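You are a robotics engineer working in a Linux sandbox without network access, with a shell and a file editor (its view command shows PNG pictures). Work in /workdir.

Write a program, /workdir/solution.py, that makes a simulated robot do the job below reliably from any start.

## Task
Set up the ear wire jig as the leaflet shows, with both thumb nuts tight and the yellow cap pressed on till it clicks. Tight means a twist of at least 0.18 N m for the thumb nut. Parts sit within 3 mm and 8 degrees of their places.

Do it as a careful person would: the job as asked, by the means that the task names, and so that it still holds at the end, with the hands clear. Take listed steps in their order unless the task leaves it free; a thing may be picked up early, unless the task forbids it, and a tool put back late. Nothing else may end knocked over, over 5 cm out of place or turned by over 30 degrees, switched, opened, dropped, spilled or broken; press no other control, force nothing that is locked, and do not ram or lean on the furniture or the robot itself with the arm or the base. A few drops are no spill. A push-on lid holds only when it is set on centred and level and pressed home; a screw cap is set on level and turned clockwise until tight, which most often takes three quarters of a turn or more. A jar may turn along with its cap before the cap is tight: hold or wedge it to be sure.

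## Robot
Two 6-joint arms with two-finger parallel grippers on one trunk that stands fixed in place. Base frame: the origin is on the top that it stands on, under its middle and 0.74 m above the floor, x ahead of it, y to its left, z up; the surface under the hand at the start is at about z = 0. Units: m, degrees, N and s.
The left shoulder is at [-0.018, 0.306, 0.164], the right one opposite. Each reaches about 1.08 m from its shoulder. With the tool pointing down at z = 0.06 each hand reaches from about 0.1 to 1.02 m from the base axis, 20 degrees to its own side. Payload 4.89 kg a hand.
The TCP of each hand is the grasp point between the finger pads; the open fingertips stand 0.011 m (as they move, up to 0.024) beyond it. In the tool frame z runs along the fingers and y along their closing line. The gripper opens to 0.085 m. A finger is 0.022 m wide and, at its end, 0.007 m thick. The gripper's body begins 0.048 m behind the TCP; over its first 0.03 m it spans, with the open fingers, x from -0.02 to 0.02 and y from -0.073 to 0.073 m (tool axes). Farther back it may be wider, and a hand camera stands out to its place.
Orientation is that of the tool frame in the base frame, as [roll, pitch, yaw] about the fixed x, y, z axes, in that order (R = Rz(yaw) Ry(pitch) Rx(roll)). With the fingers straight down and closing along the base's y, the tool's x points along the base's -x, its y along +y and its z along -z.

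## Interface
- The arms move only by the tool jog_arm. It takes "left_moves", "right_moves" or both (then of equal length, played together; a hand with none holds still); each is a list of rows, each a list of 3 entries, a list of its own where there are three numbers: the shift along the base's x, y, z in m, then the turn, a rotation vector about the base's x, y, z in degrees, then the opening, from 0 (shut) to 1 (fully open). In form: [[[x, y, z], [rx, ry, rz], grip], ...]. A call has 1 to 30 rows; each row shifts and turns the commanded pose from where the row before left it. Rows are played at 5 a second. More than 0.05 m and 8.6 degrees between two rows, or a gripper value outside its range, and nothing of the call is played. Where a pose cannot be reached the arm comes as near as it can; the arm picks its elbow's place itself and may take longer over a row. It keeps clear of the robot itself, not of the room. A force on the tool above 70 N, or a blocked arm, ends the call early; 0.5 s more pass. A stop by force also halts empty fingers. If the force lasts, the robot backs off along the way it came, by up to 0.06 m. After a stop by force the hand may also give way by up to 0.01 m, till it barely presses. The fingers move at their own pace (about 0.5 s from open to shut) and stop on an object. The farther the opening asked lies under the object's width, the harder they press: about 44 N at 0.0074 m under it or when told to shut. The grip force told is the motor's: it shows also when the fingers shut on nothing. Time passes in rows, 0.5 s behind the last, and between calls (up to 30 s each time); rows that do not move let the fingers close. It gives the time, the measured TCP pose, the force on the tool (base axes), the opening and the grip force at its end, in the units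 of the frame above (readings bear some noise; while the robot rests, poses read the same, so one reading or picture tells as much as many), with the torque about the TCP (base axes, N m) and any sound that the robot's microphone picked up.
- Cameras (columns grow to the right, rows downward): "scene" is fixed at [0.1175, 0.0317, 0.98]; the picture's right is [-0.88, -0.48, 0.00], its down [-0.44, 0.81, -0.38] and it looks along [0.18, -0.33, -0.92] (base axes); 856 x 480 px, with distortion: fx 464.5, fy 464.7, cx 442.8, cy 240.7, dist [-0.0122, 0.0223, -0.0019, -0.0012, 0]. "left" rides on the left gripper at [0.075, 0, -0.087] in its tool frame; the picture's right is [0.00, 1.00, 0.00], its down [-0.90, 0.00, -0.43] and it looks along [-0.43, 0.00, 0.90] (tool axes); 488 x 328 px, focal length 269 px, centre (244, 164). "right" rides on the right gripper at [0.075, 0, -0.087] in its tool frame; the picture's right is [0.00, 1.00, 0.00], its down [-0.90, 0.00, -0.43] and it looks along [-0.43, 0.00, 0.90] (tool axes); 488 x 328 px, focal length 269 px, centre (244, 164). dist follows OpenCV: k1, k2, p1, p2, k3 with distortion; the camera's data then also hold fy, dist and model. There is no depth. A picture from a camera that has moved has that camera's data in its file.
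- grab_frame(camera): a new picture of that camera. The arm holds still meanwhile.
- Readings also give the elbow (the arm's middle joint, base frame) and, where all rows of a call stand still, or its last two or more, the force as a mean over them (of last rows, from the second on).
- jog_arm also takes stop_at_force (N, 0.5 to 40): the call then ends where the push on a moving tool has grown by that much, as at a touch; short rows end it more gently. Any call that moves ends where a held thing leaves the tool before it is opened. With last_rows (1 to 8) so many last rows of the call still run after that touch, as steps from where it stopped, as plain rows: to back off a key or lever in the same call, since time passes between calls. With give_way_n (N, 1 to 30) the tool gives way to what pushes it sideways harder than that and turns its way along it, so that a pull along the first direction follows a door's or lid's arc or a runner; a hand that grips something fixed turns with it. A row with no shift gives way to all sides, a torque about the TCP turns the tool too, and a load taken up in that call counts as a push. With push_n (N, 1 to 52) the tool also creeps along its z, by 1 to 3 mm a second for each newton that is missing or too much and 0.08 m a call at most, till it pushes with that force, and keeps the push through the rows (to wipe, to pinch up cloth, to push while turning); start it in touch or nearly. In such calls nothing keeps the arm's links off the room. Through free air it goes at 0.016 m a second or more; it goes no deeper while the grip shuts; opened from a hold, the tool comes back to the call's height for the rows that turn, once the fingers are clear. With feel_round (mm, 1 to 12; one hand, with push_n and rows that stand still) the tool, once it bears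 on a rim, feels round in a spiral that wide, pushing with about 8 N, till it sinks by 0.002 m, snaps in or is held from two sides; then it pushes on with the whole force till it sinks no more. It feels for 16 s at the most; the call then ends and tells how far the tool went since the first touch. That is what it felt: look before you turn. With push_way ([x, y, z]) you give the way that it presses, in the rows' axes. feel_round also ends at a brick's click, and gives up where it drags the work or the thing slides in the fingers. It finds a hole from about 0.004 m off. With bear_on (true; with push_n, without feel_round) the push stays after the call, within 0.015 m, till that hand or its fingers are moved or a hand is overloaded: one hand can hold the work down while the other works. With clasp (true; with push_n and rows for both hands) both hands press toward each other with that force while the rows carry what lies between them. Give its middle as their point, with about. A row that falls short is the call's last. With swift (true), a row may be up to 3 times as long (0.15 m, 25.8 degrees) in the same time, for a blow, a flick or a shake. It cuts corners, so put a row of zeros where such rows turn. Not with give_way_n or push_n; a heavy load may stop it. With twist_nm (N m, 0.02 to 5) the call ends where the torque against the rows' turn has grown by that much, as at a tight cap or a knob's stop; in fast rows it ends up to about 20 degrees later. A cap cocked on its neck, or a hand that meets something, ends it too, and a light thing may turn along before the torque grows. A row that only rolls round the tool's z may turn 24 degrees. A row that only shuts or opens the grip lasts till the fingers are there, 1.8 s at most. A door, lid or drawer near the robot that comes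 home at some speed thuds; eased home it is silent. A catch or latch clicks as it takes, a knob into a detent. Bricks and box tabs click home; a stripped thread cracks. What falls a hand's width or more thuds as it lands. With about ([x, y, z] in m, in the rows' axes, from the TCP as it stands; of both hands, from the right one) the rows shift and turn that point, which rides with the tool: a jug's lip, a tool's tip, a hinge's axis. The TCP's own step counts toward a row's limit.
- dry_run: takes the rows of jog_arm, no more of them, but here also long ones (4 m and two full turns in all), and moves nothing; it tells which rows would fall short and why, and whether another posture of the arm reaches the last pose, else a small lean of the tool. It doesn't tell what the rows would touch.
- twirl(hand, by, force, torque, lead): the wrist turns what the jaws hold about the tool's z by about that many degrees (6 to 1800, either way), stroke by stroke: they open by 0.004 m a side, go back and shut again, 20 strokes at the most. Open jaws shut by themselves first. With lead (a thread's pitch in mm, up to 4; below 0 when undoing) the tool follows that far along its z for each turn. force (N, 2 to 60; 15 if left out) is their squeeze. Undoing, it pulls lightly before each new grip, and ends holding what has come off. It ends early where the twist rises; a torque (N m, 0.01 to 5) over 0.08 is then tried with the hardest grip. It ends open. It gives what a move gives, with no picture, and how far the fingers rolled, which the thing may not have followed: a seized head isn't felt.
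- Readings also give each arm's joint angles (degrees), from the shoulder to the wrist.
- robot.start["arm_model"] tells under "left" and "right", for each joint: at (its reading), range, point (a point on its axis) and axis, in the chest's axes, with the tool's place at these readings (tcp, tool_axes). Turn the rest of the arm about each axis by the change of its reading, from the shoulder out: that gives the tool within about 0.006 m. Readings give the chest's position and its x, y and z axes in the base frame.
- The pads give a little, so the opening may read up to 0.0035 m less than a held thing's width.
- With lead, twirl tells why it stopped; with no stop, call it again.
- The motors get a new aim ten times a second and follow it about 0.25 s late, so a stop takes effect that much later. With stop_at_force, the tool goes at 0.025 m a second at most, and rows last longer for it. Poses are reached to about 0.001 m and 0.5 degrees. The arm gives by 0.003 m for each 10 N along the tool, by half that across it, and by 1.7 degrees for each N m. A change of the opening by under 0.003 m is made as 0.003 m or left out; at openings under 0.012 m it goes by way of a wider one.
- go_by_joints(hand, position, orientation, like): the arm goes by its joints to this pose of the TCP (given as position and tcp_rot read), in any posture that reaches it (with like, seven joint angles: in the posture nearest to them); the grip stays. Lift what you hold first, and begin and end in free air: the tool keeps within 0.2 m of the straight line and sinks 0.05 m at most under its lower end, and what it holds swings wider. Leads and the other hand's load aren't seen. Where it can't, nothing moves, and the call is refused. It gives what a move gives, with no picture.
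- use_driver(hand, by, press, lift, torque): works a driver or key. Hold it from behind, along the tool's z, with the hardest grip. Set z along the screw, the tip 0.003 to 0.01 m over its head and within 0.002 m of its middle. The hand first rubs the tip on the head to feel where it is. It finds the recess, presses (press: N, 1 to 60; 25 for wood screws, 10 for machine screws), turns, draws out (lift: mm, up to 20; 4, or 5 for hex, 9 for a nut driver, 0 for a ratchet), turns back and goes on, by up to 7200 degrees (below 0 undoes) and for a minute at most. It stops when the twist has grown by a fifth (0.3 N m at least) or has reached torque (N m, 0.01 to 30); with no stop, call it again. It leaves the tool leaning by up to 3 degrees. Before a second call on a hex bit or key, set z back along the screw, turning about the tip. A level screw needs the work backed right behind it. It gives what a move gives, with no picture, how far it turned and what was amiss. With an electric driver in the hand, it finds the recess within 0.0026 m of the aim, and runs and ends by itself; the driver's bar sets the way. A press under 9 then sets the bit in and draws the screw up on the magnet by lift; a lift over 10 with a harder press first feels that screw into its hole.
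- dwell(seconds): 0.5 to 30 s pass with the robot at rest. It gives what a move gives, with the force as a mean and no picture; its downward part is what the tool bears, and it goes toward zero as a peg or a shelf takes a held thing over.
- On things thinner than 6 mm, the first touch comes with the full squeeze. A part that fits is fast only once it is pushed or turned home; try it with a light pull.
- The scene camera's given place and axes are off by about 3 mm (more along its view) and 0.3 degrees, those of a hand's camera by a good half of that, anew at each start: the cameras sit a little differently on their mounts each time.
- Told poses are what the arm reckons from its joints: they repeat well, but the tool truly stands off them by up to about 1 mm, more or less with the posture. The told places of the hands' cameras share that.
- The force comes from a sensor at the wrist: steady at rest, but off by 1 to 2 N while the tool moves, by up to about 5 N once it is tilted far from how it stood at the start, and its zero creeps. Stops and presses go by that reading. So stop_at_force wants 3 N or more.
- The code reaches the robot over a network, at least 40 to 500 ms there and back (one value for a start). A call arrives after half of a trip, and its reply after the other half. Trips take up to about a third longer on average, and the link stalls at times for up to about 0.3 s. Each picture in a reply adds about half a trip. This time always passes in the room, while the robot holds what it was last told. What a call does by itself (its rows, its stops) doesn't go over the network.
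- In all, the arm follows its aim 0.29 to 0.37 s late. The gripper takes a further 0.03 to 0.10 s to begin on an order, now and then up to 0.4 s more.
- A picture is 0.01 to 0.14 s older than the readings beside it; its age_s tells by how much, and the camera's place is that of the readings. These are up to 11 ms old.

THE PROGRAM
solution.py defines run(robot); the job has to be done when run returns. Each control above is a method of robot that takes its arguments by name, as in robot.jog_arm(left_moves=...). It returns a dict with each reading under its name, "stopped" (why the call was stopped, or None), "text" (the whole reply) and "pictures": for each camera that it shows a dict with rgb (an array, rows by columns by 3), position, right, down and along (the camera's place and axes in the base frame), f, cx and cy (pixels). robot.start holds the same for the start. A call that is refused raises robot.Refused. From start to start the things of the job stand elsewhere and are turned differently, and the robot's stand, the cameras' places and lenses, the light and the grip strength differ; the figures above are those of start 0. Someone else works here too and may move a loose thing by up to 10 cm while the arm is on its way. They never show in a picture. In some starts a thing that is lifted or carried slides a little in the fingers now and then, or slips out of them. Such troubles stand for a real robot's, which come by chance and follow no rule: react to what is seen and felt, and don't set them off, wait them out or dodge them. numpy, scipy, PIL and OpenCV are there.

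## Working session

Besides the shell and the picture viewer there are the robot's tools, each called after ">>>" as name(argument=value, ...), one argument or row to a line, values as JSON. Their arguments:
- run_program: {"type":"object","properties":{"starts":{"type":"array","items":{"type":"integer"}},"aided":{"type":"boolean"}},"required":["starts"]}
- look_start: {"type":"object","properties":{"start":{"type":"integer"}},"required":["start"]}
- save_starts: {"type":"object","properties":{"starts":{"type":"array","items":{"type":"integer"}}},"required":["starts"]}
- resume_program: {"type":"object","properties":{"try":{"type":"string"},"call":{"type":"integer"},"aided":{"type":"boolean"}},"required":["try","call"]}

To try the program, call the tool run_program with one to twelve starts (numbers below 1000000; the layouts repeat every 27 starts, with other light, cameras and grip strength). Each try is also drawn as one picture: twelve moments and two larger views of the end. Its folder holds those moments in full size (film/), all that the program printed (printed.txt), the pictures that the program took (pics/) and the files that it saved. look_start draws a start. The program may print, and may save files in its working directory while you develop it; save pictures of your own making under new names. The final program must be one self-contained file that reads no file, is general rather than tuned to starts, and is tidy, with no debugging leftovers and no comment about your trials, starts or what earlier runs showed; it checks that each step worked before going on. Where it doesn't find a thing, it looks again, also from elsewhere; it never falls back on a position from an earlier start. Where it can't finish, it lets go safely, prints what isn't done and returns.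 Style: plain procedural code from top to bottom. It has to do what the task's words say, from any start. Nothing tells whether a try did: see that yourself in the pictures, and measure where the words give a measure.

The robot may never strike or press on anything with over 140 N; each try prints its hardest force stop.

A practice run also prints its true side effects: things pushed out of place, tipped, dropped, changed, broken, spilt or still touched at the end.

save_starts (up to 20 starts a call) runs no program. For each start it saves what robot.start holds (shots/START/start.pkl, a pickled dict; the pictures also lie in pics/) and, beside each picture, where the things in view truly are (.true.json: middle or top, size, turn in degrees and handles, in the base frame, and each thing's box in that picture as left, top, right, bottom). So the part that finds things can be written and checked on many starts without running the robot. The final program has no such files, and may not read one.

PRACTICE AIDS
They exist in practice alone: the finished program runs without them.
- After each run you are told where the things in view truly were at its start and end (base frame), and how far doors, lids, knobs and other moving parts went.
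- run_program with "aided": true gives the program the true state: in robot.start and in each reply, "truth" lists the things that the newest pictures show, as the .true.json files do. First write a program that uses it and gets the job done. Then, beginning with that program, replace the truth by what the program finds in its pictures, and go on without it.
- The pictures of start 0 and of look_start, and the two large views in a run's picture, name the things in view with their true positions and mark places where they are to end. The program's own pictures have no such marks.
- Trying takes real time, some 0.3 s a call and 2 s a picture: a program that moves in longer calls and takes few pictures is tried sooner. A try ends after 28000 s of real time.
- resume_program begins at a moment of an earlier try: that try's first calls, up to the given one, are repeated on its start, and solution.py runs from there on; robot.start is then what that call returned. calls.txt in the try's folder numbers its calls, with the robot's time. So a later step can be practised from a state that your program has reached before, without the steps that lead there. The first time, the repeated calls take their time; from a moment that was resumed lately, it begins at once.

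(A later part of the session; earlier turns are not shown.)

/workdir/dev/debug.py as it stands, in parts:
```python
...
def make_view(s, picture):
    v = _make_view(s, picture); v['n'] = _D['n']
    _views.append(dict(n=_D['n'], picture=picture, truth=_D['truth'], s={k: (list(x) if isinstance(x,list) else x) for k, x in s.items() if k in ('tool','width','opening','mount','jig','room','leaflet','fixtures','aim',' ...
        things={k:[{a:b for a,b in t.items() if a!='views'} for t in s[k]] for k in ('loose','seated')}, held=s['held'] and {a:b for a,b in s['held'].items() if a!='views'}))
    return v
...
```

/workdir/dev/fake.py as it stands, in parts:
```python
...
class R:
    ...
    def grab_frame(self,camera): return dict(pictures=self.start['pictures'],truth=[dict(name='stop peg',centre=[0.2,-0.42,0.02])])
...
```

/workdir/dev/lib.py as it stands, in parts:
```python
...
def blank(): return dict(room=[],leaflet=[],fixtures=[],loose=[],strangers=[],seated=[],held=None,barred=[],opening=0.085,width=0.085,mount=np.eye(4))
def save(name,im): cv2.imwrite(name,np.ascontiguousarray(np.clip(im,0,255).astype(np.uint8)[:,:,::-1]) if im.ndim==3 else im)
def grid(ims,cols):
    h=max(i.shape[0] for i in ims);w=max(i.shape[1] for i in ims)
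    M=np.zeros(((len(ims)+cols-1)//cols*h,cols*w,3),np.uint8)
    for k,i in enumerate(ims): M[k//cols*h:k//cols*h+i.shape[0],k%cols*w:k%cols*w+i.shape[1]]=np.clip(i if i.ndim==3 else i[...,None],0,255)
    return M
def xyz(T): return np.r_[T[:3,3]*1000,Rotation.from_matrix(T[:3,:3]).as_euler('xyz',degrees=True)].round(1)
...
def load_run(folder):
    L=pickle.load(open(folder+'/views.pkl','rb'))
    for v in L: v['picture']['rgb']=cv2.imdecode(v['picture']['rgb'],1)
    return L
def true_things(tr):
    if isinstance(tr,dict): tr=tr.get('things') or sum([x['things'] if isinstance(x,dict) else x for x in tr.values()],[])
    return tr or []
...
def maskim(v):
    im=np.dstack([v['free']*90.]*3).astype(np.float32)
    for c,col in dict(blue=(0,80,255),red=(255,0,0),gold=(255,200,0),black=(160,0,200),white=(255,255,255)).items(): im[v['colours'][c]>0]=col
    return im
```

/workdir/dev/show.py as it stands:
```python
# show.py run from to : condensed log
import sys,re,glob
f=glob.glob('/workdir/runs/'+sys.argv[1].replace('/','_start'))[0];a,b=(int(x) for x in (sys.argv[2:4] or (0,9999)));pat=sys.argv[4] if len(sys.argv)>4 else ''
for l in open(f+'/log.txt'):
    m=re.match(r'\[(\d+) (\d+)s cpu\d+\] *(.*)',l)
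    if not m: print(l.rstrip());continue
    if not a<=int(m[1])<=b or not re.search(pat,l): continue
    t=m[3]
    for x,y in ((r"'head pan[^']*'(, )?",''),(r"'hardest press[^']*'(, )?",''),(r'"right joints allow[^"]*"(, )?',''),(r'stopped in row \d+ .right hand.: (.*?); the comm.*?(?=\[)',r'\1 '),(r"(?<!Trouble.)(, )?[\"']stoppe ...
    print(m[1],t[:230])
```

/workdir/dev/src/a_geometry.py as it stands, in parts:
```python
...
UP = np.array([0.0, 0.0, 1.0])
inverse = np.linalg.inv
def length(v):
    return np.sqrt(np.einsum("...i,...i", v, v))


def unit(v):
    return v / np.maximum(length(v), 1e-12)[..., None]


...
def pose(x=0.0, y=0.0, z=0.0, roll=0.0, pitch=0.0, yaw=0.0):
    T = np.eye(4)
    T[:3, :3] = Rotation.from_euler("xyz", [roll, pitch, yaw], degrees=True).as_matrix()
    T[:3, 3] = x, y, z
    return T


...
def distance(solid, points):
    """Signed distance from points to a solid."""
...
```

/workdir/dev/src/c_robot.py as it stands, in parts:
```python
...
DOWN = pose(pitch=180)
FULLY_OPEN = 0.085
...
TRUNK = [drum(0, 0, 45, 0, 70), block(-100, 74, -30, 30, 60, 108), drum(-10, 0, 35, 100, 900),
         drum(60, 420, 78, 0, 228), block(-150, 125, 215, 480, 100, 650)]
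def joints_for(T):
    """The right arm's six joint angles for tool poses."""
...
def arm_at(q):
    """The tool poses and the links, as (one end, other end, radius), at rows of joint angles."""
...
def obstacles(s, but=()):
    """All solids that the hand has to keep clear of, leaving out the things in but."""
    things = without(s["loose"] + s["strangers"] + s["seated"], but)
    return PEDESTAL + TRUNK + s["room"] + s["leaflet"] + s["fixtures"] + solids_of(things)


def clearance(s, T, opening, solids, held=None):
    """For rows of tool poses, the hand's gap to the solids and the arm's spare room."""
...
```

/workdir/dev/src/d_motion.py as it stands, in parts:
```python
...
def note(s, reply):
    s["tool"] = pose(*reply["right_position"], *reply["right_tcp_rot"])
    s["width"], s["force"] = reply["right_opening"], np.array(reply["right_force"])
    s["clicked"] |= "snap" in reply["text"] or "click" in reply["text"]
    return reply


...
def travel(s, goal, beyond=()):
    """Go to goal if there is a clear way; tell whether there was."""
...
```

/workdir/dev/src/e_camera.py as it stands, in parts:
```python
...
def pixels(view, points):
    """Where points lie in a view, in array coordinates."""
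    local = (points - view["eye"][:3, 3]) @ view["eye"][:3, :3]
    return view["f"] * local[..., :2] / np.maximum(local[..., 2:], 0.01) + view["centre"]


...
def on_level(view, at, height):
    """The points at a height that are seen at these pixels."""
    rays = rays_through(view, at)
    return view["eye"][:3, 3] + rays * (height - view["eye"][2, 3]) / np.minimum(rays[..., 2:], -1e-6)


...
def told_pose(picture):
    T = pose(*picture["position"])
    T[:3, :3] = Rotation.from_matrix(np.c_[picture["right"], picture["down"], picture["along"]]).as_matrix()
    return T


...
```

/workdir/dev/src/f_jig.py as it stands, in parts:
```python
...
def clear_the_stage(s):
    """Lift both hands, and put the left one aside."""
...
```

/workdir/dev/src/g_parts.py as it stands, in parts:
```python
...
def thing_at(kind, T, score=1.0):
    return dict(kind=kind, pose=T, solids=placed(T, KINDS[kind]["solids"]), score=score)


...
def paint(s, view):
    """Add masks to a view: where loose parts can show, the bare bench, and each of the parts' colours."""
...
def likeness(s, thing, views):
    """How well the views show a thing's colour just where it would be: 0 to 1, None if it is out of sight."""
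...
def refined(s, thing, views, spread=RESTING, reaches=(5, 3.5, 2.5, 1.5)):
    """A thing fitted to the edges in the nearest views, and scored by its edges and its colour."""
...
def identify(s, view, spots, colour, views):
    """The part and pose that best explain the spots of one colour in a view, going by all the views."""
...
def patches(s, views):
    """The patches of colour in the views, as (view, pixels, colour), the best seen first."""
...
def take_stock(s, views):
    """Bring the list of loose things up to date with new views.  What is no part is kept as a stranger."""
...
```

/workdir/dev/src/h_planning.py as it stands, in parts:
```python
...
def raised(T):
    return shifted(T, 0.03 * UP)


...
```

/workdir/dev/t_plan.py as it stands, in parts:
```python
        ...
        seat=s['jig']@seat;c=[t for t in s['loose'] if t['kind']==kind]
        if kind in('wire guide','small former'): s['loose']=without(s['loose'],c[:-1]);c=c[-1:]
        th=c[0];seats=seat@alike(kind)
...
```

View /workdir/runs/017_start111/film.png

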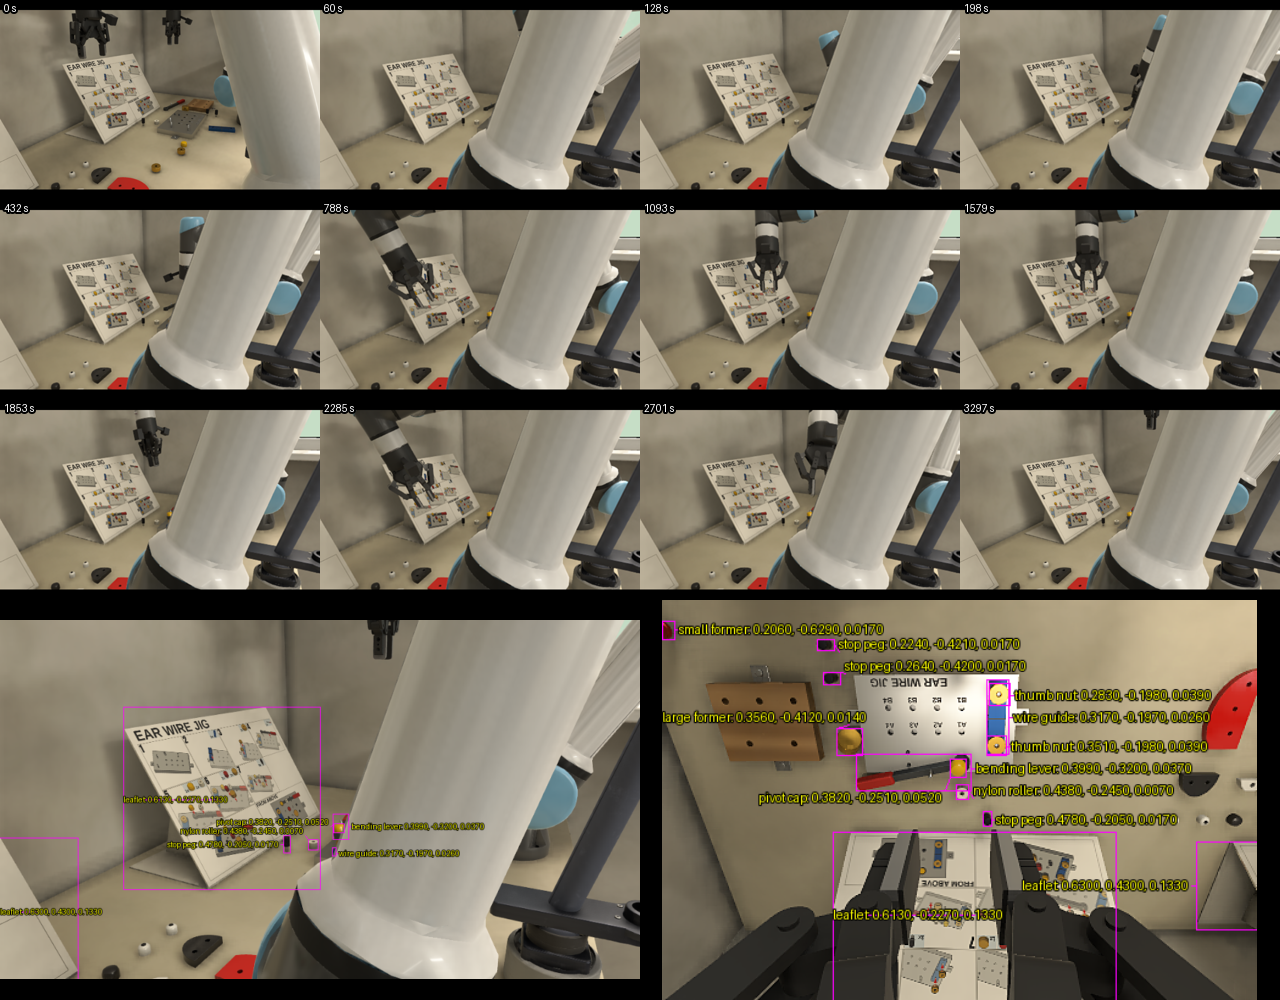

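```bash
cd /workdir && python dev/show.py 017/111 219 225 | cut -c1-330; python dev/show.py 017/111 251 257 | cut -c1-330; grep -E '^\[(220|253) ' runs/017_start111/log.txt | cut -c1-900 | head -3; cat > /tmp/a.py <<'E'
exec(open('/workdir/dev/lib.py').read())
L=load_run('/workdir/runs/017_start111')
ims=[]
for v in L:
    if 195<v['n']<265:
        print(v['n'],[(t['name'][:5],np.round(t['centre'],4).tolist(),t.get('turn')) for t in true_things(v['truth']) if t['name'] in('bending lever','pivot cap')])
        if v['n'] in (217,225,228,246,250,258): ims.append(v['picture']['rgb'])
print(true_things(L[30]['truth'])[0])
save('/tmp/a.png',grid(ims,3))
E
python /tmp/a.py
```

```text
219 j 9 {saf: 7} [.3787 -.3055 .055] [-179.9 0 90.2] F [-.7 .3 -.6] w .012 39.4 TOUCH [
219 feel_down [[378.1 -305.1 47.2 180 -.1 90] .006 7]  -> .0078
220 j 2 {push_n: 10 feel_round: 2.5 push_way: [0 0 -1]} [.3779 -.3049 .052] [179.2 .7 90.4] F [2.1 -16.1 6] w .012 39.1  [went: [-.001 .0002 0]]
220 insert [arr(1 4 4)]  -> None
221 j 1  [.3779 -.3049 .052] [179.2 .8 90.4] F [-.3 .5 .4] w .0179 0 
222 j 6  [.3755 -.3005 .1043] [179.3 .3 90.9] F [-.4 .3 .1] w .0179 .1 
224 j 12  [.3259 -.2912 .1698] [-179.6 20.7 150.1] F [-.2 .5 .8] w .0179 .1 
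251 j 2 {saf: 6} [.3779 -.2456 .0716] [180 .7 105.1] F [-.4 .4 .7] w .0221 35.3 
251 feel_down [[378 -245.8 70.9 -180 .7 105] 0 6]  -> .0007
252 j 6 {saf: 7} [.378 -.2455 .065] [180 .6 105.1] F [-.6 1.2 0] w .0221 35.9 TOUCH [
252 feel_down [[378 -245.8 61.9 -180 .7 105] .006 7]  -> .0031
253 j 2 {push_n: 10 feel_round: 2.5 push_way: [0 0 -1]} [.3779 -.2444 .0612] [-179.7 1.2 104.5] F [-.4 -1.1 2.1] w .0221 36.5 it sank and bears again or is held from two sides [went: [-.0003 .0011 .0001]
253 insert [arr(24 4 4)]  -> None
254 j 1  [.378 -.2442 .0612] [-179.8 1.2 104.5] F [.5 1.2 .8] w .0285 .2 
255 j 6  [.3779 -.2431 .1157] [-179.8 1.2 104.5] F [-.3 .1 .1] w .0285 0 
257 j 7  [.3676 -.2288 .1293] [-179.8 20.9 120] F [0 .7 1.1] w .0285 .1 
[220 708s cpu53]    jog_arm 2 {'push_n': 10, 'feel_round': 2.5, 'push_way': [0, 0, -1]} [0.3779, -0.3049, 0.052] [179.2, 0.7, 90.4] F [2.1, -16.1, 6.0] M [-0.02, -0.08, -0.15] w 0.012 39.1  ["right joints allow a turn about the tool's z of: [80.0, -260.0]", 'the right tool went since the first touch: [-0.001, 0.0002, 0.0]']
[220 708s cpu53] insert ['arr(1, 4, 4)']  -> None
[253 762s cpu57]    jog_arm 2 {'push_n': 10, 'feel_round': 2.5, 'push_way': [0, 0, -1]} [0.3779, -0.2444, 0.0612] [-179.7, 1.2, 104.5] F [-0.4, -1.1, 2.1] M [-0.06, -0.05, -0.03] w 0.0221 36.5 stopped in row 2 (right hand): it sank and bears again, or is held from two sides; the commanded pose is now the measured one ["right joints allow a turn about the tool's z of: [90.0, -250.0]", 'the right tool went since the first touch: [-0.0003, 0.0011, 0.0001]', 'stopped in row 2 (right hand): it sank and bears again, or is held from two sides; the commanded pose is now the measured one']
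197 [('bendi', [0.453, -0.488, 0.013], None), ('pivot', [0.272, -0.118, 0.008], None)]
200 [('bendi', [0.453, -0.488, 0.013], None), ('pivot', [0.272, -0.118, 0.008], None)]
205 [('bendi', [0.453, -0.488, 0.013], None), ('pivot', [0.272, -0.118, 0.008], None)]
213 [('bendi', [0.377, -0.322, 0.089], None), ('pivot', [0.272, -0.118, 0.008], None)]
215 [('bendi', [0.378, -0.322, 0.063], None), ('pivot', [0.272, -0.118, 0.008], None)]
217 [('bendi', [0.378, -0.322, 0.057], None), ('pivot', [0.272, -0.118, 0.008], None)]
225 [('bendi', [0.378, -0.321, 0.041], None), ('pivot', [0.272, -0.118, 0.008], None)]
228 [('bendi', [0.378, -0.321, 0.041], None), ('pivot', [0.272, -0.118, 0.008], None)]
231 [('bendi', [0.378, -0.321, 0.041], None), ('pivot', [0.272, -0.118, 0.008], None)]
234 [('bendi', [0.378, -0.321, 0.041], None), ('pivot', [0.272, -0.118, 0.008], None)]
238 [('bendi', [0.378, -0.321, 0.041], None), ('pivot', [0.272, -0.118, 0.008], None)]
246 [('bendi', [0.378, -0.321, 0.041], None), ('pivot', [0.377, -0.246, 0.095], None)]
248 [('bendi', [0.378, -0.321, 0.041], None), ('pivot', [0.377, -0.246, 0.07], None)]
250 [('bendi', [0.378, -0.321, 0.041], None), ('pivot', [0.377, -0.246, 0.053], None)]
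258 [('bendi', [0.399, -0.32, 0.037], None), ('pivot', [0.382, -0.251, 0.052], None)]
261 [('bendi', [0.399, -0.32, 0.037], None), ('pivot', [0.382, -0.251, 0.052], None)]
264 [('bendi', [0.399, -0.32, 0.037], None), ('pivot', [0.382, -0.251, 0.052], None)]
{'name': 'large former', 'centre': [0.369, -0.417, 0.017], 'size': [0.034, 0.034, 0.034], 'yaw': -120.0, 'tilt': 0, 'foot_top_z': [0.0, 0.034]}
```

View /tmp/a.png

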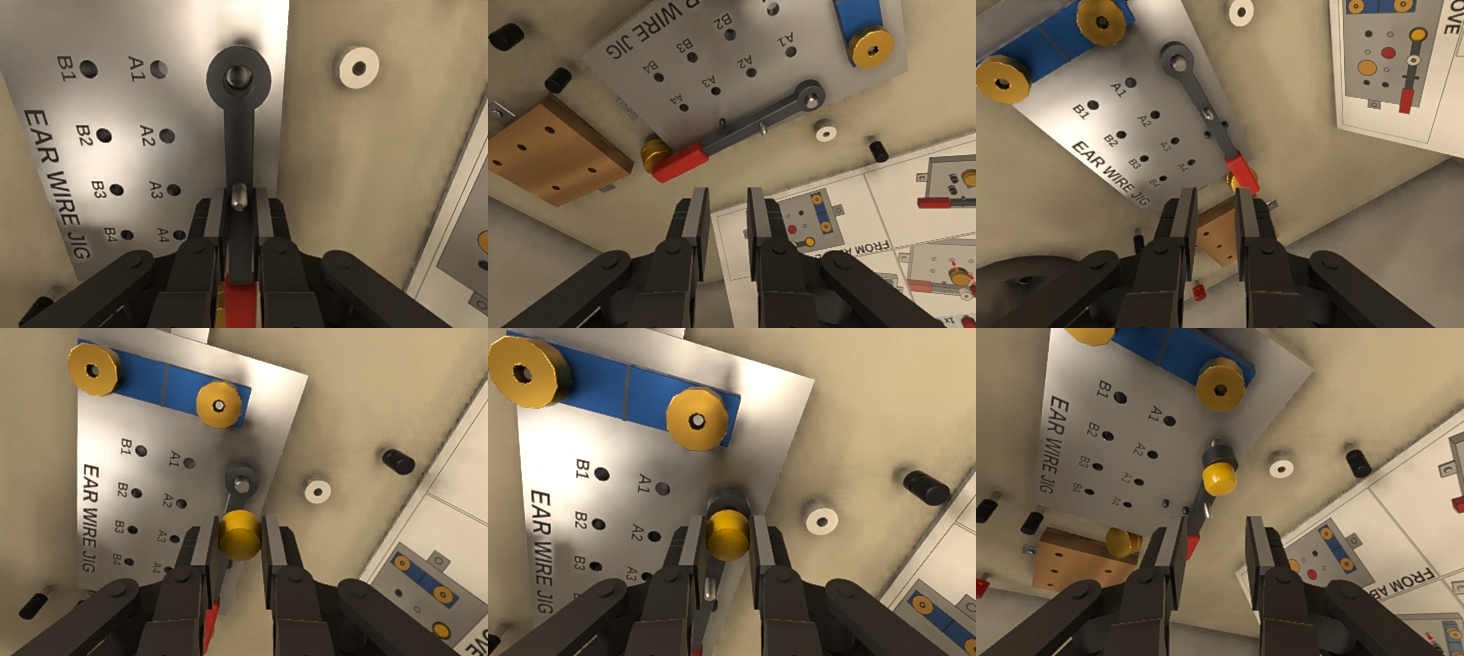

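```bash
cd /workdir && python dev/show.py 017/110 671 850 'find|take|put_down|insert|as_seated|recover|do_step|!!|heard' | cut -c1-200 | tail -20; cat > /tmp/a.py <<'E'
exec(open('/workdir/dev/lib.py').read())
L=load_run('/workdir/runs/017_start110')
ims=[];last={}
for v in L:
    for t in true_things(v['truth']):
        if t['name'] in('bending lever','pivot cap'):
            k=(np.round(t['centre'],3).tolist(),t['yaw'],t['tilt'])
            if last.get(t['name'])!=k: print(v['n'],t['name'],k)
            last[t['name']]=k
prev=None
for v in L:
    cur=[(xyz(t['pose']).tolist(),round(t['score'],2)) for t in v['things']['loose'] if t['kind']=='bending lever']
    if cur!=prev: print(v['n'],cur)
    prev=cur
print([v['n'] for v in L if 175<v['n']<230],[v['n'] for v in L if 760<v['n']<830])
E
python /tmp/a.py
```

```text
720 find [bending lever]  -> {bending lever [212.3 -263.9 -.1 0 0 175.8] score: .7794 support: .6951}
729 take [{bending lever [212.3 -263.9 -.1 0 0 175.8] score: .7794 support: .6951} list30]  -> {cost: 6.0324 take: [167.7 -257 37.1 -180 -20 -94.2] put: [373.4 -590.8 57.2 180 -20 0] width: .006 openi
739 insert [arr(1 4 4)]  -> None
747 as_seated [bending lever [377.1 -545.8 20 0 0 -90] [view744 view747]]  -> {bending lever [377.9 -545.6 20.1 2.9 .8 -89.5] score: .7693 support: .6801}
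747 do_step [bending lever [377.1 -545.8 20 0 0 -90]]  -> None
753 find [pivot cap]  -> {pivot cap [208.9 -614.4 -.4 -0 0 -0] score: .8035 support: .7865}
762 take [{pivot cap [208.9 -614.4 -.4 -0 0 -0] score: .8035 support: .7865} list30]  -> {cost: 4.3897 take: [212.5 -616.5 27.4 -180 -10 150] put: [376 -549.7 59.8 180 -10 75] width: .022 opening: .03
764 !! insert Trouble(stopped in row 10 (right hand): the held thing left the tool)
801 recover []  -> None
807 as_seated [pivot cap [377.1 -545.8 32 0 0 0] [view804 view807]]  -> {pivot cap [376.6 -546.1 39.7 .3 -.9 0] score: 0 support: .1397}
813 as_seated [pivot cap [377.1 -545.8 32 0 0 0] [view804 view807 view810 view813]]  -> {pivot cap [376.9 -545.5 45.4 -.4 -.6 0] score: 0 support: .1186}
819 find [pivot cap]  -> {pivot cap [300 -583.1 35.8 -180 0 165.8] score: .7873 support: .8013}
819 !! take NoWay(the pivot cap cannot be got at)
820 recover []  -> None
826 as_seated [pivot cap [377.1 -545.8 32 0 0 0] [view823 view826]]  -> {pivot cap [377.2 -545.5 45.5 -.3 -.1 0] score: .0829 support: .2079}
832 as_seated [pivot cap [377.1 -545.8 32 0 0 0] [view823 view826 view829 view832]]  -> {pivot cap [377.4 -545.5 44.5 .9 1.1 .1] score: .0551 support: .1949}
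838 find [pivot cap]  -> {pivot cap [299.5 -582.6 36 -180 0 165.8] score: .7804 support: .8187}
838 !! take NoWay(the pivot cap cannot be got at)
839 recover []  -> None
845 as_seated [pivot cap [377.1 -545.8 32 0 0 0] [view842 view845]]  -> {pivot cap [377.1 -545.8 38.5 .4 -.3 0] score: 0 support: .1292}
6 bending lever ([0.136, -0.258, 0.013], 176.0, 0)
6 pivot cap ([0.209, -0.614, 0.008], 147.0, 0)
733 bending lever ([0.369, -0.622, 0.087], -90.0, 0)
735 bending lever ([0.378, -0.622, 0.063], -91.0, 0)
737 bending lever ([0.378, -0.622, 0.057], -91.0, 0)
744 bending lever ([0.378, -0.622, 0.033], -90.0, 0)
768 pivot cap ([0.3, -0.583, 0.028], -127.0, 180)
6 []
717 [([212.6, -264.0, -0.3, 0.0, 0.0, 175.8], 0.5)]
724 [([212.3, -263.9, -0.1, 0.0, 0.0, 175.8], np.float64(0.78)), ([354.8, 41.9, -0.0, 0.0, -0.0, -127.3], np.float64(0.59))]
733 [([354.8, 41.9, -0.0, 0.0, -0.0, -127.3], np.float64(0.59))]
861 [([354.8, 41.9, -0.0, 0.0, -0.0, -127.3], np.float64(0.59)), ([451.3, -128.8, -0.0, -0.0, -0.0, -166.9], np.float64(0.63))]
[192, 195, 198, 201, 204, 207, 210, 213, 216, 219, 222, 225, 228] [768, 771, 774, 777, 780, 783, 786, 789, 792, 795, 798, 801, 804, 807, 810, 813, 816, 819, 823, 826, 829]
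```

```bash
cd /workdir && python dev/show.py 017/103 405 466 | cut -c1-220 | grep -v 'dry' | tail -32
```

```text
405 j 17  [.3814 -.3168 .244] [-180 -33.9 89.8] F [.6 -.8 -1.3] w 0 26.2 
408 j 8  [.4025 -.4917 .246] [171 -31.9 124] F [.6 .2 -.5] w 0 26.4 
411 j 12  [.4229 -.6363 .2548] [164 -18.3 -174.9] F [.7 -.7 -.2] w 0 26.4 
414 j 8  [.4174 -.7951 .2605] [166.6 -10.9 -146.5] F [.5 .3 -.2] w 0 26 
417 j 12  [.4371 -.9202 .2602] [166.7 -11 -86.6] F [.1 .2 .2] w 0 26.1 
420 j 12  [.2529 -.9414 .2492] [165.9 -25.9 -144.3] F [.8 .4 .9] w 0 26.4 
423 j 8  [.2027 -.8151 .2546] [164.2 -18.5 -174.9] F [.6 .1 .4] w 0 26.7 
426 j 8  [.1973 -.6557 .2495] [165.7 -25.9 155.8] F [1 -.3 -.3] w 0 26.3 
429 j 12  [.197 -.4346 .2605] [166.9 -11 -146.6] F [.7 -.5 .1] w 0 25.4 
432 j 8  [.1975 -.2547 .2602] [166.9 -11.2 -146.8] F [-.1 -.5 0] w 0 25.7 
433 survey []  -> None
435 j 17  [.3923 -.6869 .0854] [161.5 -42.1 -110.4] F [1.5 1.3 .3] w 0 26.3 
438 j 9  [.3834 -.7381 .1112] [156.1 -3.8 -115.1] F [1.3 -.4 -.3] w 0 26.3 
441 j 5  [.3167 -.752 .0918] [156.1 -3.8 -115.1] F [1.5 -.2 .5] w 0 26.6 
444 j 13  [.2811 -.7753 .0988] [166 5.6 -178.4] F [-.1 -.6 -1.3] w 0 26.5 
447 j 10  [.1647 -.5324 .083] [146 2.8 -145.1] F [1 -.2 0] w 0 26.3 
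450 j 30  [.1406 -.546 .0827] [-146.2 3.1 25.2] F [.8 -.4 -.2] w 0 25.8 
451 j 1  [.1406 -.546 .0828] [-146.2 3.1 25.2] F [.5 -.5 -.3] w 0 26.1 
452 find [nylon roller]  -> {nylon roller [128 -496.5 0 0 -0 -0] score: .8108 support: .9365}
459 j 15  [.1461 -.5156 .0799] [-180 30 -44.9] F [.6 -.3 .1] w .03 .2 
461 j 2  [.1417 -.5109 .069] [-180 30 -44.8] F [1.1 0 .4] w .03 .1  ["right hand out of reach approached as far as the arm can: row 2 (row 2: the arm would meet the robots body; short by .012 m and 0 degrees)" ]
461 !! take Trouble(the arm fell short)
462 dwell 0 {seconds: 2} [.1418 -.5108 .069] [-180 30 -44.8] F [.9 0 .3] w .03 0 
463 j 6  [.1415 -.5104 .0714] [-179.9 30 -44.8] F [.8 .5 .4] w .03 .1  ["right hand out of reach approached as far as the arm can: row 1 (row 1: the arm would meet the robots body; short by .005 m and 0 degrees)" ]
463 !! recover Trouble(the arm fell short)
464 dwell 0 {seconds: 2} [.1415 -.5105 .0716] [-179.9 30 -44.8] F [.8 .2 .4] w .03 .1 
465 j 6  [.1415 -.5105 .0716] [-179.9 30 -44.8] F [1.1 .7 .3] w .03 0  ["right hand out of reach approached as far as the arm can: row 1 (row 1: the arm would meet the robots body; short by .007 m and 0 degrees)" ]
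465 !! recover Trouble(the arm fell short)
466 dwell 0 {seconds: 2} [.1415 -.5105 .0716] [-179.9 30 -44.8] F [1.1 .5 .1] w .03 .1 
```

```bash
cd /workdir
cat >> dev/lib.py <<'E'
def restore(v):
    """state and view of one logged picture"""
    s=blank(); s.update(v['s']); s.update({k:list(x) for k,x in v['things'].items()}); s['held']=v['held']
    w=make_view(s,v['picture']); w['n']=v['n']; w['truth']=true_things(v['truth']); return s,w
E
cat > /tmp/a.py <<'E'
exec(open('/workdir/dev/lib.py').read())
L=load_run('/workdir/runs/017_start110')
p=np.array([0.078,-0.254,0.008]);ims=[]
for v in L[2:]:
    if v['n']>330 and not 700<v['n']<721: continue
    s,w=restore(v)
    q=pixels(w,p)
    if 0<q[0]<488 and 0<q[1]<328:
        paint(s,w); print(v['n'],q.round(),w['eye'][:3,3].round(2),w['free'][int(q[1]),int(q[0])])
        if len(ims)<12: ims+= [w['image'],maskim(w)]
save('/tmp/a.png',cv2.resize(grid(ims,4),None,fx=.7,fy=.7))
E
python /tmp/a.py
```

```text
49 [268.  47.] [ 0.17 -0.28  0.31] 0
79 [217. 276.] [ 0.39 -0.62  0.2 ] 0
82 [ 40. 150.] [ 0.46 -0.5   0.19] 1
85 [  3. 122.] [ 0.44 -0.41  0.18] 1
144 [413. 194.] [ 0.26 -0.51  0.18] 1
149 [125. 264.] [ 0.33 -0.46  0.14] 0
157 [114. 266.] [ 0.39 -0.53  0.17] 0
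159 [107. 281.] [ 0.38 -0.53  0.15] 0
161 [104. 290.] [ 0.39 -0.53  0.13] 0
168 [ 61. 235.] [ 0.41 -0.5   0.19] 1
222 [237.  34.] [ 0.13 -0.2   0.28] 1
225 [177. 168.] [ 0.13 -0.02  0.28] 1
252 [304.  36.] [ 0.21 -0.43  0.36] 0
255 [126.  76.] [ 0.21 -0.25  0.36] 0
282 [322.  48.] [ 0.17 -0.34  0.31] 0
285 [132. 164.] [ 0.17 -0.16  0.31] 1
312 [236.  33.] [ 0.13 -0.2   0.28] 1
315 [177. 168.] [ 0.13 -0.02  0.28] 1
711 [236.  33.] [ 0.13 -0.2   0.27] 1
714 [177. 168.] [ 0.13 -0.02  0.28] 1
717 [249.  66.] [ 0.08 -0.16  0.23] 1
720 [281. 166.] [ 0.24 -0.2   0.24] 1
```

View /tmp/a.png

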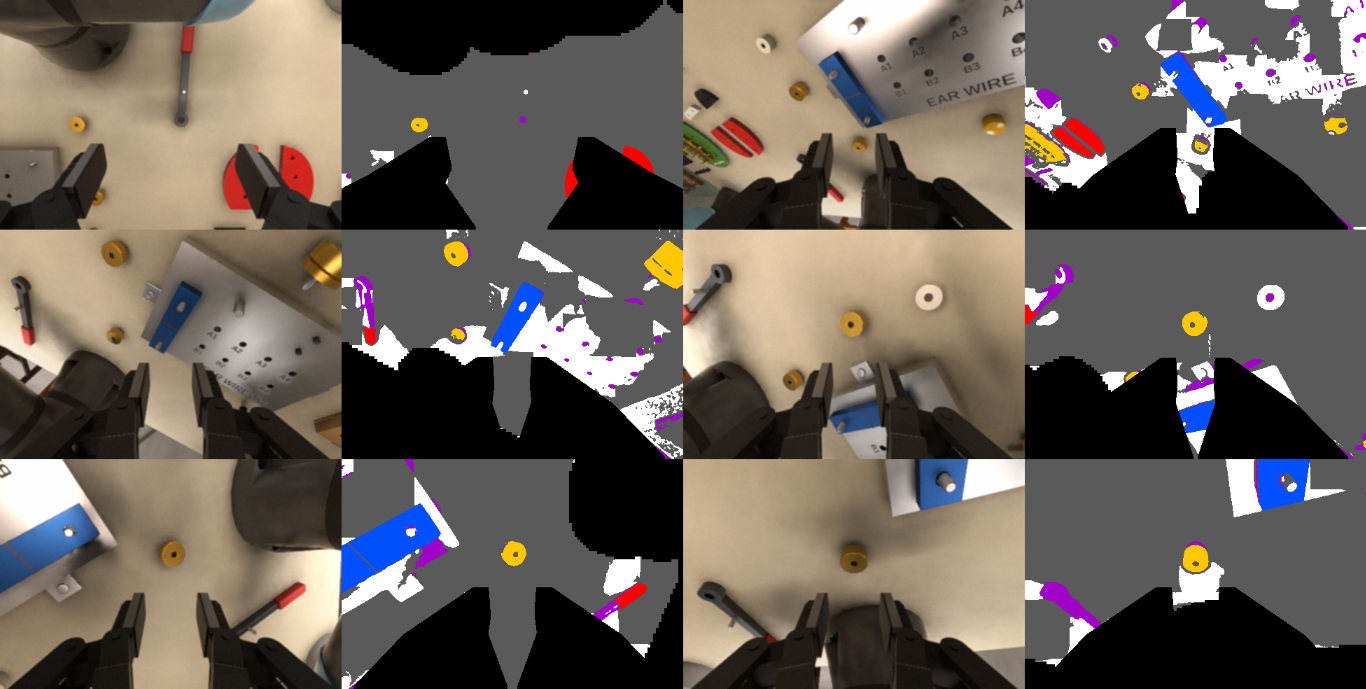

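```bash
cd /workdir && cat > /tmp/a.py <<'E'
exec(open('/workdir/dev/lib.py').read())
L=load_run('/workdir/runs/017_start110')
p=np.array([0.078,-0.254,0.008]);ims=[]
for lo,hi in ((196,226),(257,286)):
    V=[restore(v) for v in L if lo<v['n']<hi]
    s=V[-1][0];views=[w for _,w in V]
    for w in views: paint(s,w)
    true=thing_at('bending lever',pose(.2123,-.2639,0,yaw=175.8))
    print([ (w['n'],likeness(s,true,[w])) for w in views if likeness(s,true,[w]) is not None], refined(s,true,views)['score'])
    for view,spots,colour in patches(s,views):
        c=on_level(view,spots.mean(0),.01)
        if colour=='red' and length(c-p)<.04:
            t=identify(s,view,spots,colour,views); print(view['n'],c,t and (t['kind'],xyz(t['pose']),t['score']))
            ims+=[view['image'],maskim(view)]
    take_stock(s,views); print([(t['kind'],xyz(t['pose'])[[0,1,5]].tolist(),round(t['score'],2)) for t in s['loose'] if t['kind'] in('bending lever','small former')])
save('/tmp/a.png',cv2.resize(grid(ims,4),None,fx=.7,fy=.7))
E
python /tmp/a.py
```

```text
[(222, np.float64(0.8991097922848664)), (225, np.float64(0.7927461139896375))] 0.7589993696598624
222 [ 0.0777 -0.254   0.01  ] ('bending lever', array([ 212.6, -264.2,   -0.3,    0. ,    0. ,  175.8]), np.float64(0.7585323848794725))
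225 [ 0.0779 -0.2525  0.01  ] ('bending lever', array([ 212.6, -264.2,   -0.3,    0. ,    0. ,  175.8]), np.float64(0.7620419775757497))
[('small former', [453.4, -820.7, -0.0], np.float64(0.75)), ('small former', [59.0, -254.2, -6.7], np.float64(0.69))]
[(285, np.float64(0.861764705882353))] 0.8194929087252557
285 [ 0.0782 -0.2539  0.01  ] ('bending lever', array([ 212.4, -263.8,   -0. ,    0. ,    0. ,  176. ]), np.float64(0.8295152079880496))
[('small former', [453.4, -820.7, -0.0], np.float64(0.75)), ('small former', [59.0, -254.2, -6.7], np.float64(0.69))]
```

View /tmp/a.png

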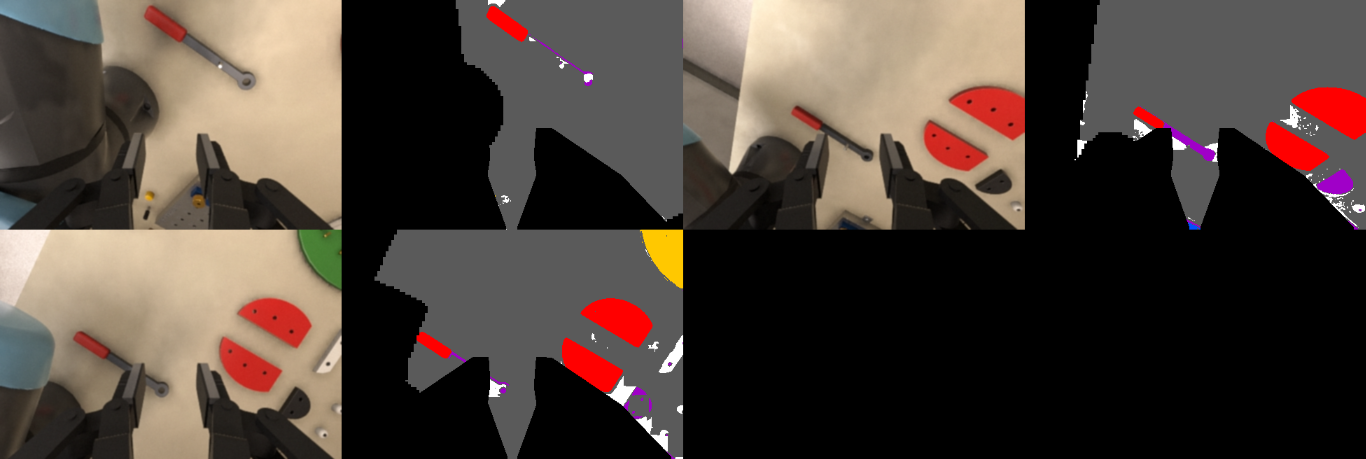

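```bash
cd /workdir && python dev/show.py 017/103 452 460 | cut -c1-260; grep -n -E '^ *(45[3-9]|46[01])' runs/017_start103/calls.txt | cut -c1-200; python dev/show.py 017/118 490 520 'find|take|!!|dry' | cut -c1-200;  python dev/show.py 017/116 186 193 | cut -c1-200; grep -E '^\[190 ' runs/017_start116/log.txt | cut -c1-700; grep -h "as_seated \['bending" runs/01[67]*/log.txt | sed -E "s/.*'bending lever', (\[[^]]*\]).*pose': (\[[^]]*\]).*score': ([0-9.]*).*/\1 \2 \3/"
```

```text
452 find [nylon roller]  -> {nylon roller [128 -496.5 0 0 -0 -0] score: .8108 support: .9365}
454 dry d fall short: row 16 (row 16: the arm would meet the robots body; short by .037 m and 0 degrees; another posture of the arm reaches the last pose)
456 dry d fall short: row 16 (row 16: the arm would meet the robots body; short by .037 m and 0 degrees; another posture of the arm reaches the last pose)
459 j 15  [.1461 -.5156 .0799] [-180 30 -44.9] F [.6 -.3 .1] w .03 .2 
453:453 1478.1 s dry_run
454:454 1478.5 s dry_run
455:455 1479.0 s dry_run
456:456 1479.5 s dry_run
457:457 1480.0 s dry_run
458:458 1480.4 s dry_run
459:459 1484.5 s jog_arm
460:460 1485.0 s grab_frame
461:461 1486.7 s jog_arm
499 find [stop peg]  -> {stop peg [369.1 -605.5 6.3 175.3 90 -148.8] score: .7039 support: .617}
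499 !! take NoWay(the stop peg cannot be got at)
187 j 9  [.2323 -.6924 .2661] [179.9 -4.1 -30.2] F [0 -.7 -.9] w .0151 .1 
190 j 26  [.2333 -.613 .2438] [-176.4 -26.9 97.8] F [-.3 -.7 -.5] w .0151 0 the arm was blocked [the right forearm leant on something up to 73 N stops so far: 1
191 j 3  [.2341 -.6257 .2428] [-170.7 -21.3 78.2] F [0 -.8 -1] w .0151 .1  [the right forearm leant on something up to 14 N stops so far: 1]
191 !! survey Trouble(the arm touched something)
191 !! recover Trouble(the arm touched something)
192 dwell 0 {seconds: 2} [.2341 -.6256 .2428] [-170.7 -21.3 78.2] F [0 -.4 -.9] w .0151 0  [stops so far: 1]
192 recover []  -> None
[190 287s cpu52]    jog_arm 26  [0.2333, -0.613, 0.2438] [-176.4, -26.9, 97.8] F [-0.3, -0.7, -0.5] M [0.14, -0.07, -0.06] w 0.0151 0.0 stopped in row 23 (right hand): the arm was blocked; the commanded pose is now the measured one ["right joints allow a turn about the tool's z of: [170.0, -180.0]", 'the right forearm leant on something, up to 73 N', 'hardest press of base, trunk or arm so far: 67 N', 'stops so far: 1', 'stopped in row 23 (right hand): the arm was blocked; the commanded pose is now the measured one']
[376.9, -295.2, 20.0, 0.0, 0.0, -90.2] [377.0, -294.9, 20.2, 1.8, 0.8, -90.1] 0.7598
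[377.4, -245.7, 20.1, 0.0, 0.0, -89.9] [378.0, -245.7, 20.3, 2.6, 0.5, -90.0] 0.8187
[377.0, -295.9, 20.0, 0.0, 0.0, -90.0] [377.3, -296.6, 19.2, 0.9, 0.2, -90.2] 0.7328
[377.1, -246.2, 20.0, 0.0, 0.0, -90.2] [377.5, -245.9, 19.9, 1.7, 0.7, -89.9] 0.7158
[377.0, -245.9, 20.0, 0.0, 0.0, -90.0] [377.2, -245.7, 19.6, 0.7, 0.4, -89.9] 0.736
[377.3, -295.2, 20.0, 0.0, 0.0, -90.2] [377.9, -295.3, 20.1, 1.3, 0.0, -90.6] 0.7886
[377.2, -545.7, 19.9, 0.0, 0.0, -90.2] [377.0, -545.7, 19.5, 1.2, -0.0, -90.2] 0.7056
[377.1, -245.8, 20.0, 0.0, 0.0, -90.0] [377.5, -245.5, 19.9, 2.9, 0.5, -89.6] 0.8045
[378.2, -395.2, 19.9, 0.0, 0.0, -90.0] [377.9, -395.2, 19.9, -0.2, 0.6, -90.3] 0.7618
[326.9, -345.7, 20.0, 0.0, 0.0, -89.9] [327.2, -345.3, 20.1, 1.2, 0.3, -89.6] 0.7814
[327.3, -596.0, 20.2, 0.0, 0.0, -90.1] [328.3, -595.9, 20.3, 3.4, 0.3, -90.4] 0.8036
[377.1, -545.8, 20.0, 0.0, 0.0, -90.0] [377.2, -546.0, 32.2, 0.3, -0.5, -90.0] 0.0
[377.1, -545.8, 20.0, 0.0, 0.0, -90.0] [376.9, -545.9, 31.6, 0.3, -0.6, -89.6] 0.0
[377.1, -545.8, 20.0, 0.0, 0.0, -90.0] [377.2, -545.9, 27.4, 0.3, 0.4, -89.6] 0.0
[377.1, -545.8, 20.0, 0.0, 0.0, -90.0] [377.0, -545.7, 28.8, -0.3, 0.2, -90.4] 0.0
[377.1, -545.8, 20.0, 0.0, 0.0, -90.0] [377.1, -545.7, 26.7, 0.2, 0.1, -90.7] 0.0
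[377.1, -545.8, 20.0, 0.0, 0.0, -90.0] [376.9, -545.6, 19.3, 0.6, -0.8, -90.3] 0.0
[377.1, -545.8, 20.0, 0.0, 0.0, -90.0] [377.9, -545.6, 20.1, 2.9, 0.8, -89.5] 0.7693
[377.8, -245.7, 20.0, 0.0, 0.0, -90.0] [377.9, -246.2, 21.3, 1.7, -4.0, -88.9] 0.7751
[377.2, -245.7, 20.0, 0.0, 0.0, -89.8] [377.3, -245.5, 20.1, -1.8, 0.4, -89.6] 0.7222
[377.2, -245.7, 20.0, 0.0, 0.0, -89.8] [377.1, -245.8, 21.0, 1.0, 0.5, -89.3] 0.7689
[377.8, -245.7, 20.0, 0.0, 0.0, -90.0] [378.2, -245.3, 20.3, 3.2, 0.2, -90.4] 0.806
[377.8, -245.7, 20.0, 0.0, 0.0, -90.0] [378.2, -245.6, 21.4, 1.0, 0.7, -90.6] 0.7965
[376.9, -246.2, 20.0, 0.0, 0.0, -89.8] [377.4, -246.3, 19.4, 0.9, 0.3, -89.3] 0.7363
[376.9, -246.2, 20.0, 0.0, 0.0, -89.8] [377.1, -245.8, 21.1, 1.3, 0.5, -89.3] 0.7621
[377.7, -345.7, 20.0, 0.0, 0.0, -89.9] [378.1, -345.4, 20.2, 0.4, 0.2, -90.0] 0.7778
[377.7, -345.7, 20.0, 0.0, 0.0, -89.9] [377.5, -346.0, 22.0, -2.3, 0.9, -90.2] 0.7697
[376.9, -545.6, 20.0, 0.0, 0.0, -90.0] [377.3, -545.8, 27.6, 4.4, 1.0, -86.4] 0.704
[376.9, -545.6, 20.0, 0.0, 0.0, -90.0] [376.8, -545.9, 20.1, 1.3, 0.2, -89.7] 0.7874
[376.9, -545.6, 20.0, 0.0, 0.0, -90.0] [377.0, -546.0, 20.5, 1.9, 0.1, -90.0] 0.8192
[376.9, -446.0, 20.0, 0.0, 0.0, -89.9] [376.7, -446.4, 20.0, 1.6, 0.4, -89.2] 0.7747
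[376.9, -446.0, 20.0, 0.0, 0.0, -89.9] [376.8, -446.2, 20.8, 1.1, 0.7, -89.3] 0.7351
[377.4, -445.6, 20.1, 0.0, 0.0, -90.1] [377.3, -445.9, 20.6, 1.9, 0.7, -89.2] 0.7381
[377.4, -445.6, 20.1, 0.0, 0.0, -90.1] [377.3, -446.0, 21.3, 2.3, 0.9, -89.1] 0.7718
```

```bash
cd /workdir && grep -c 'leant on' runs/01[67]*/log.txt | grep -v ':0'; cat > /tmp/a.py <<'E'
exec(open('/workdir/dev/lib.py').read())
L=load_run('/workdir/runs/017_start116')
v=[v for v in L if v['n']<=190][-1]; s,w=restore(v); print(v['n'],xyz(s['jig']),xyz(s['tool']))
T=pose(0.2333,-0.613,0.2438,-176.4,-26.9,97.8)
for T in (s['tool'],pose(.2341,-.6257,.2428,-170.7,-21.3,78.2),T):
    q=joints_for(T); print(np.degrees(q).round(1),clearance(s,T[None],.015,obstacles(s)))
    for i,(a,b,r) in enumerate(arm_at(q)[1]):
        P=np.linspace(a,b,30)
        if i in(2,3,4,7): print(i,a.round(3),b.round(3),[round(float((distance(x,P)-r).min()),3) for x in s['room'][1:]+TRUNK[2:3]])
print([ (x[0][:3,3]-x[1],x[0][:3,3]+x[1]) for x in s['room'][3:]])
E
python /tmp/a.py; cat runs/017_start116/printed.txt | tail -3
```

```text
runs/017_start116/log.txt:2
188 [ 330.7 -379.8   -0.     0.     0.     0.1] [ 232.3 -692.4  266.1  179.9   -4.1  -30.2]
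[-85.  -30.4 124.4  96.5  86.7 125.3] (array([0.03]), array([0.033]))
2 [ 0.061 -0.204  0.531] [ 0.191 -0.193  0.531] [0.541, 0.53, 0.383, 0.521, 0.121]
3 [ 0.041 -0.206  0.531] [ 0.075 -0.595  0.503] [0.168, 0.664, 0.17, 0.148, 0.135]
4 [ 0.057 -0.597  0.503] [ 0.209 -0.584  0.503] [0.164, 0.528, 0.168, 0.144, 0.522]
7 [ 0.068 -0.516  0.509] [ 0.076 -0.599  0.503] [0.145, 0.644, 0.151, 0.125, 0.426]
[-79.  -20.6 119.   75.2  90.6  21.2] (array([0.03]), array([0.0246]))
2 [ 0.051 -0.269  0.562] [ 0.179 -0.245  0.562] [0.476, 0.542, 0.35, 0.456, 0.181]
3 [ 0.031 -0.273  0.562] [ 0.106 -0.654  0.505] [0.109, 0.634, 0.172, 0.089, 0.199]
4 [ 0.088 -0.657  0.505] [ 0.237 -0.628  0.505] [0.104, 0.5, 0.17, 0.084, 0.585]
7 [ 0.09  -0.576  0.516] [ 0.106 -0.658  0.504] [0.086, 0.614, 0.152, 0.066, 0.489]
[-77.6 -19.3 118.2  71.8  91.5   4.1] (array([0.03]), array([0.0229]))
2 [ 0.049 -0.279  0.565] [ 0.176 -0.251  0.565] [0.467, 0.544, 0.345, 0.447, 0.19]
3 [ 0.03  -0.283  0.565] [ 0.113 -0.661  0.505] [0.102, 0.626, 0.172, 0.082, 0.209]
4 [ 0.096 -0.665  0.505] [ 0.244 -0.632  0.505] [0.096, 0.493, 0.17, 0.076, 0.593]
7 [ 0.096 -0.584  0.517] [ 0.114 -0.665  0.504] [0.079, 0.606, 0.152, 0.059, 0.497]
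[(array([-1.6688, -0.8813,  0.253 ]), array([ 0.1232, -0.5783,  0.291 ])), (array([-1.6687, -0.8813,  0.253 ]), array([ 0.1063, -0.7863,  2.    ]))]
The jig is set up.
```

```bash
cd /workdir && ls runs/017_start116/film runs/017_start116/pics | head -30; cat > /tmp/a.py <<'E'
exec(open('/workdir/dev/lib.py').read())
import glob
f=sorted(glob.glob('/workdir/runs/017_start116/film/*.png'))
ims=[cv2.imread(x)[:,:,::-1] for x in (f[0],f[2])]
save('/tmp/a.png',grid(ims,2))
E
python /tmp/a.py
```

```text
runs/017_start116/film:
00_0s.png
01_42s.png
02_81s.png
03_123s.png
04_178s.png
05_265s.png
06_336s.png
07_574s.png
08_861s.png
09_1122s.png
10_1251s.png
11_1408s.png

runs/017_start116/pics:
000_left.json
000_left.png
000_right.json
000_right.png
000_scene.json
000_scene.png
007_right.json
007_right.png
011_right.json
011_right.png
015_right.json
015_right.png
018_right.json
018_right.png
022_right.json
```

View /tmp/a.png

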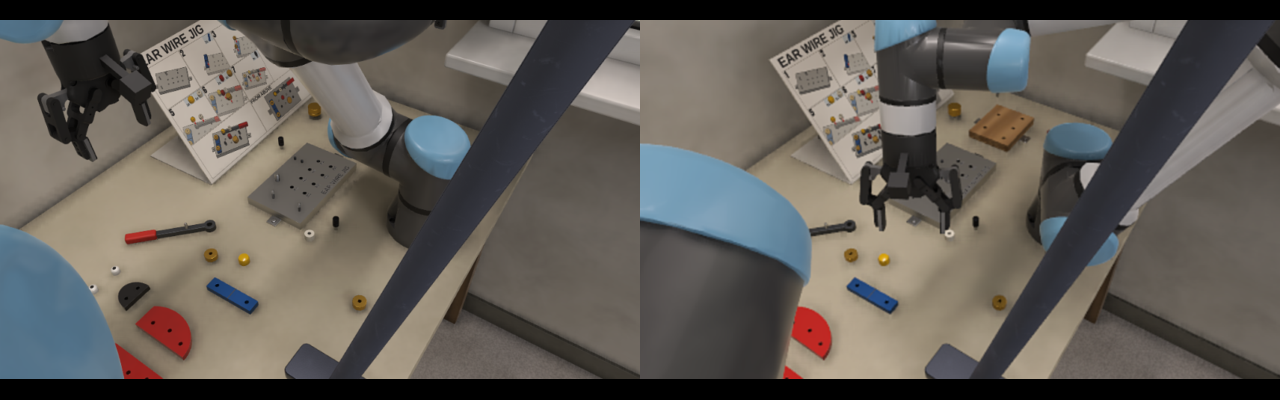

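```bash
cd /workdir && cat dev/build.py; cat > dev/window.py <<'E'
def run(robot):
    s = dict(robot=robot, room=[], leaflet=[], fixtures=[], loose=[], strangers=[], seated=[], barred=[],
             held=None, clicked=False, opening=FULLY_OPEN, mount=np.eye(4), turns=itertools.count())
    note(s, robot.start)
    s["aim"], s["camera"] = s["tool"], inverse(s["tool"]) @ told_pose(robot.start["pictures"]["right"])
    clear_the_stage(s)
    travel(s, pose(0.5,-0.2,0.4)@DOWN)
    for p,tgt in (((0.35,0.1,0.5),(0.1,-0.7,0.5)),((0.2,-0.05,0.62),(0.1,-0.7,0.5))):
        pass
    for p,tgt in (((0.5,-0.4,0.5),(0.1,-0.75,0.4)),((0.45,-0.6,0.5),(0.05,-0.7,0.4)),((0.4,-0.5,0.7),(0.05,-0.7,0.4))):
        z=unit(np.array(tgt)-p); x=unit(UP-z*z[2]); T=pose(*p); T[:3,:3]=np.c_[x,np.cross(z,x),z]
        try:
            r=robot.go_by_joints(hand='right',position=list(p),orientation=Rotation.from_matrix(T[:3,:3]).as_euler('xyz',degrees=True).tolist())
            robot.grab_frame(camera='right')
        except robot.Refused as e: print(e)
E
python dev/build.py dev/window.py
```

```text
import glob,sys
# build.py final | dev | <extra run file>
mode=sys.argv[1]
src=''.join(open(f).read() for f in sorted(glob.glob('/workdir/dev/src/[a-z]*.py')))
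if mode not in('final','dev'): src+='\n'+open(mode).read()
if mode!='final': src+='\nTRACE='+repr(open('/workdir/dev/trace.txt').read().split())+'\n'+open('/workdir/dev/debug.py').read()
compile(src,'solution.py','exec')
open('/workdir/solution.py','w').write(src.rstrip()+'\n')
print(len(src.splitlines()),'lines')
1611 lines
```

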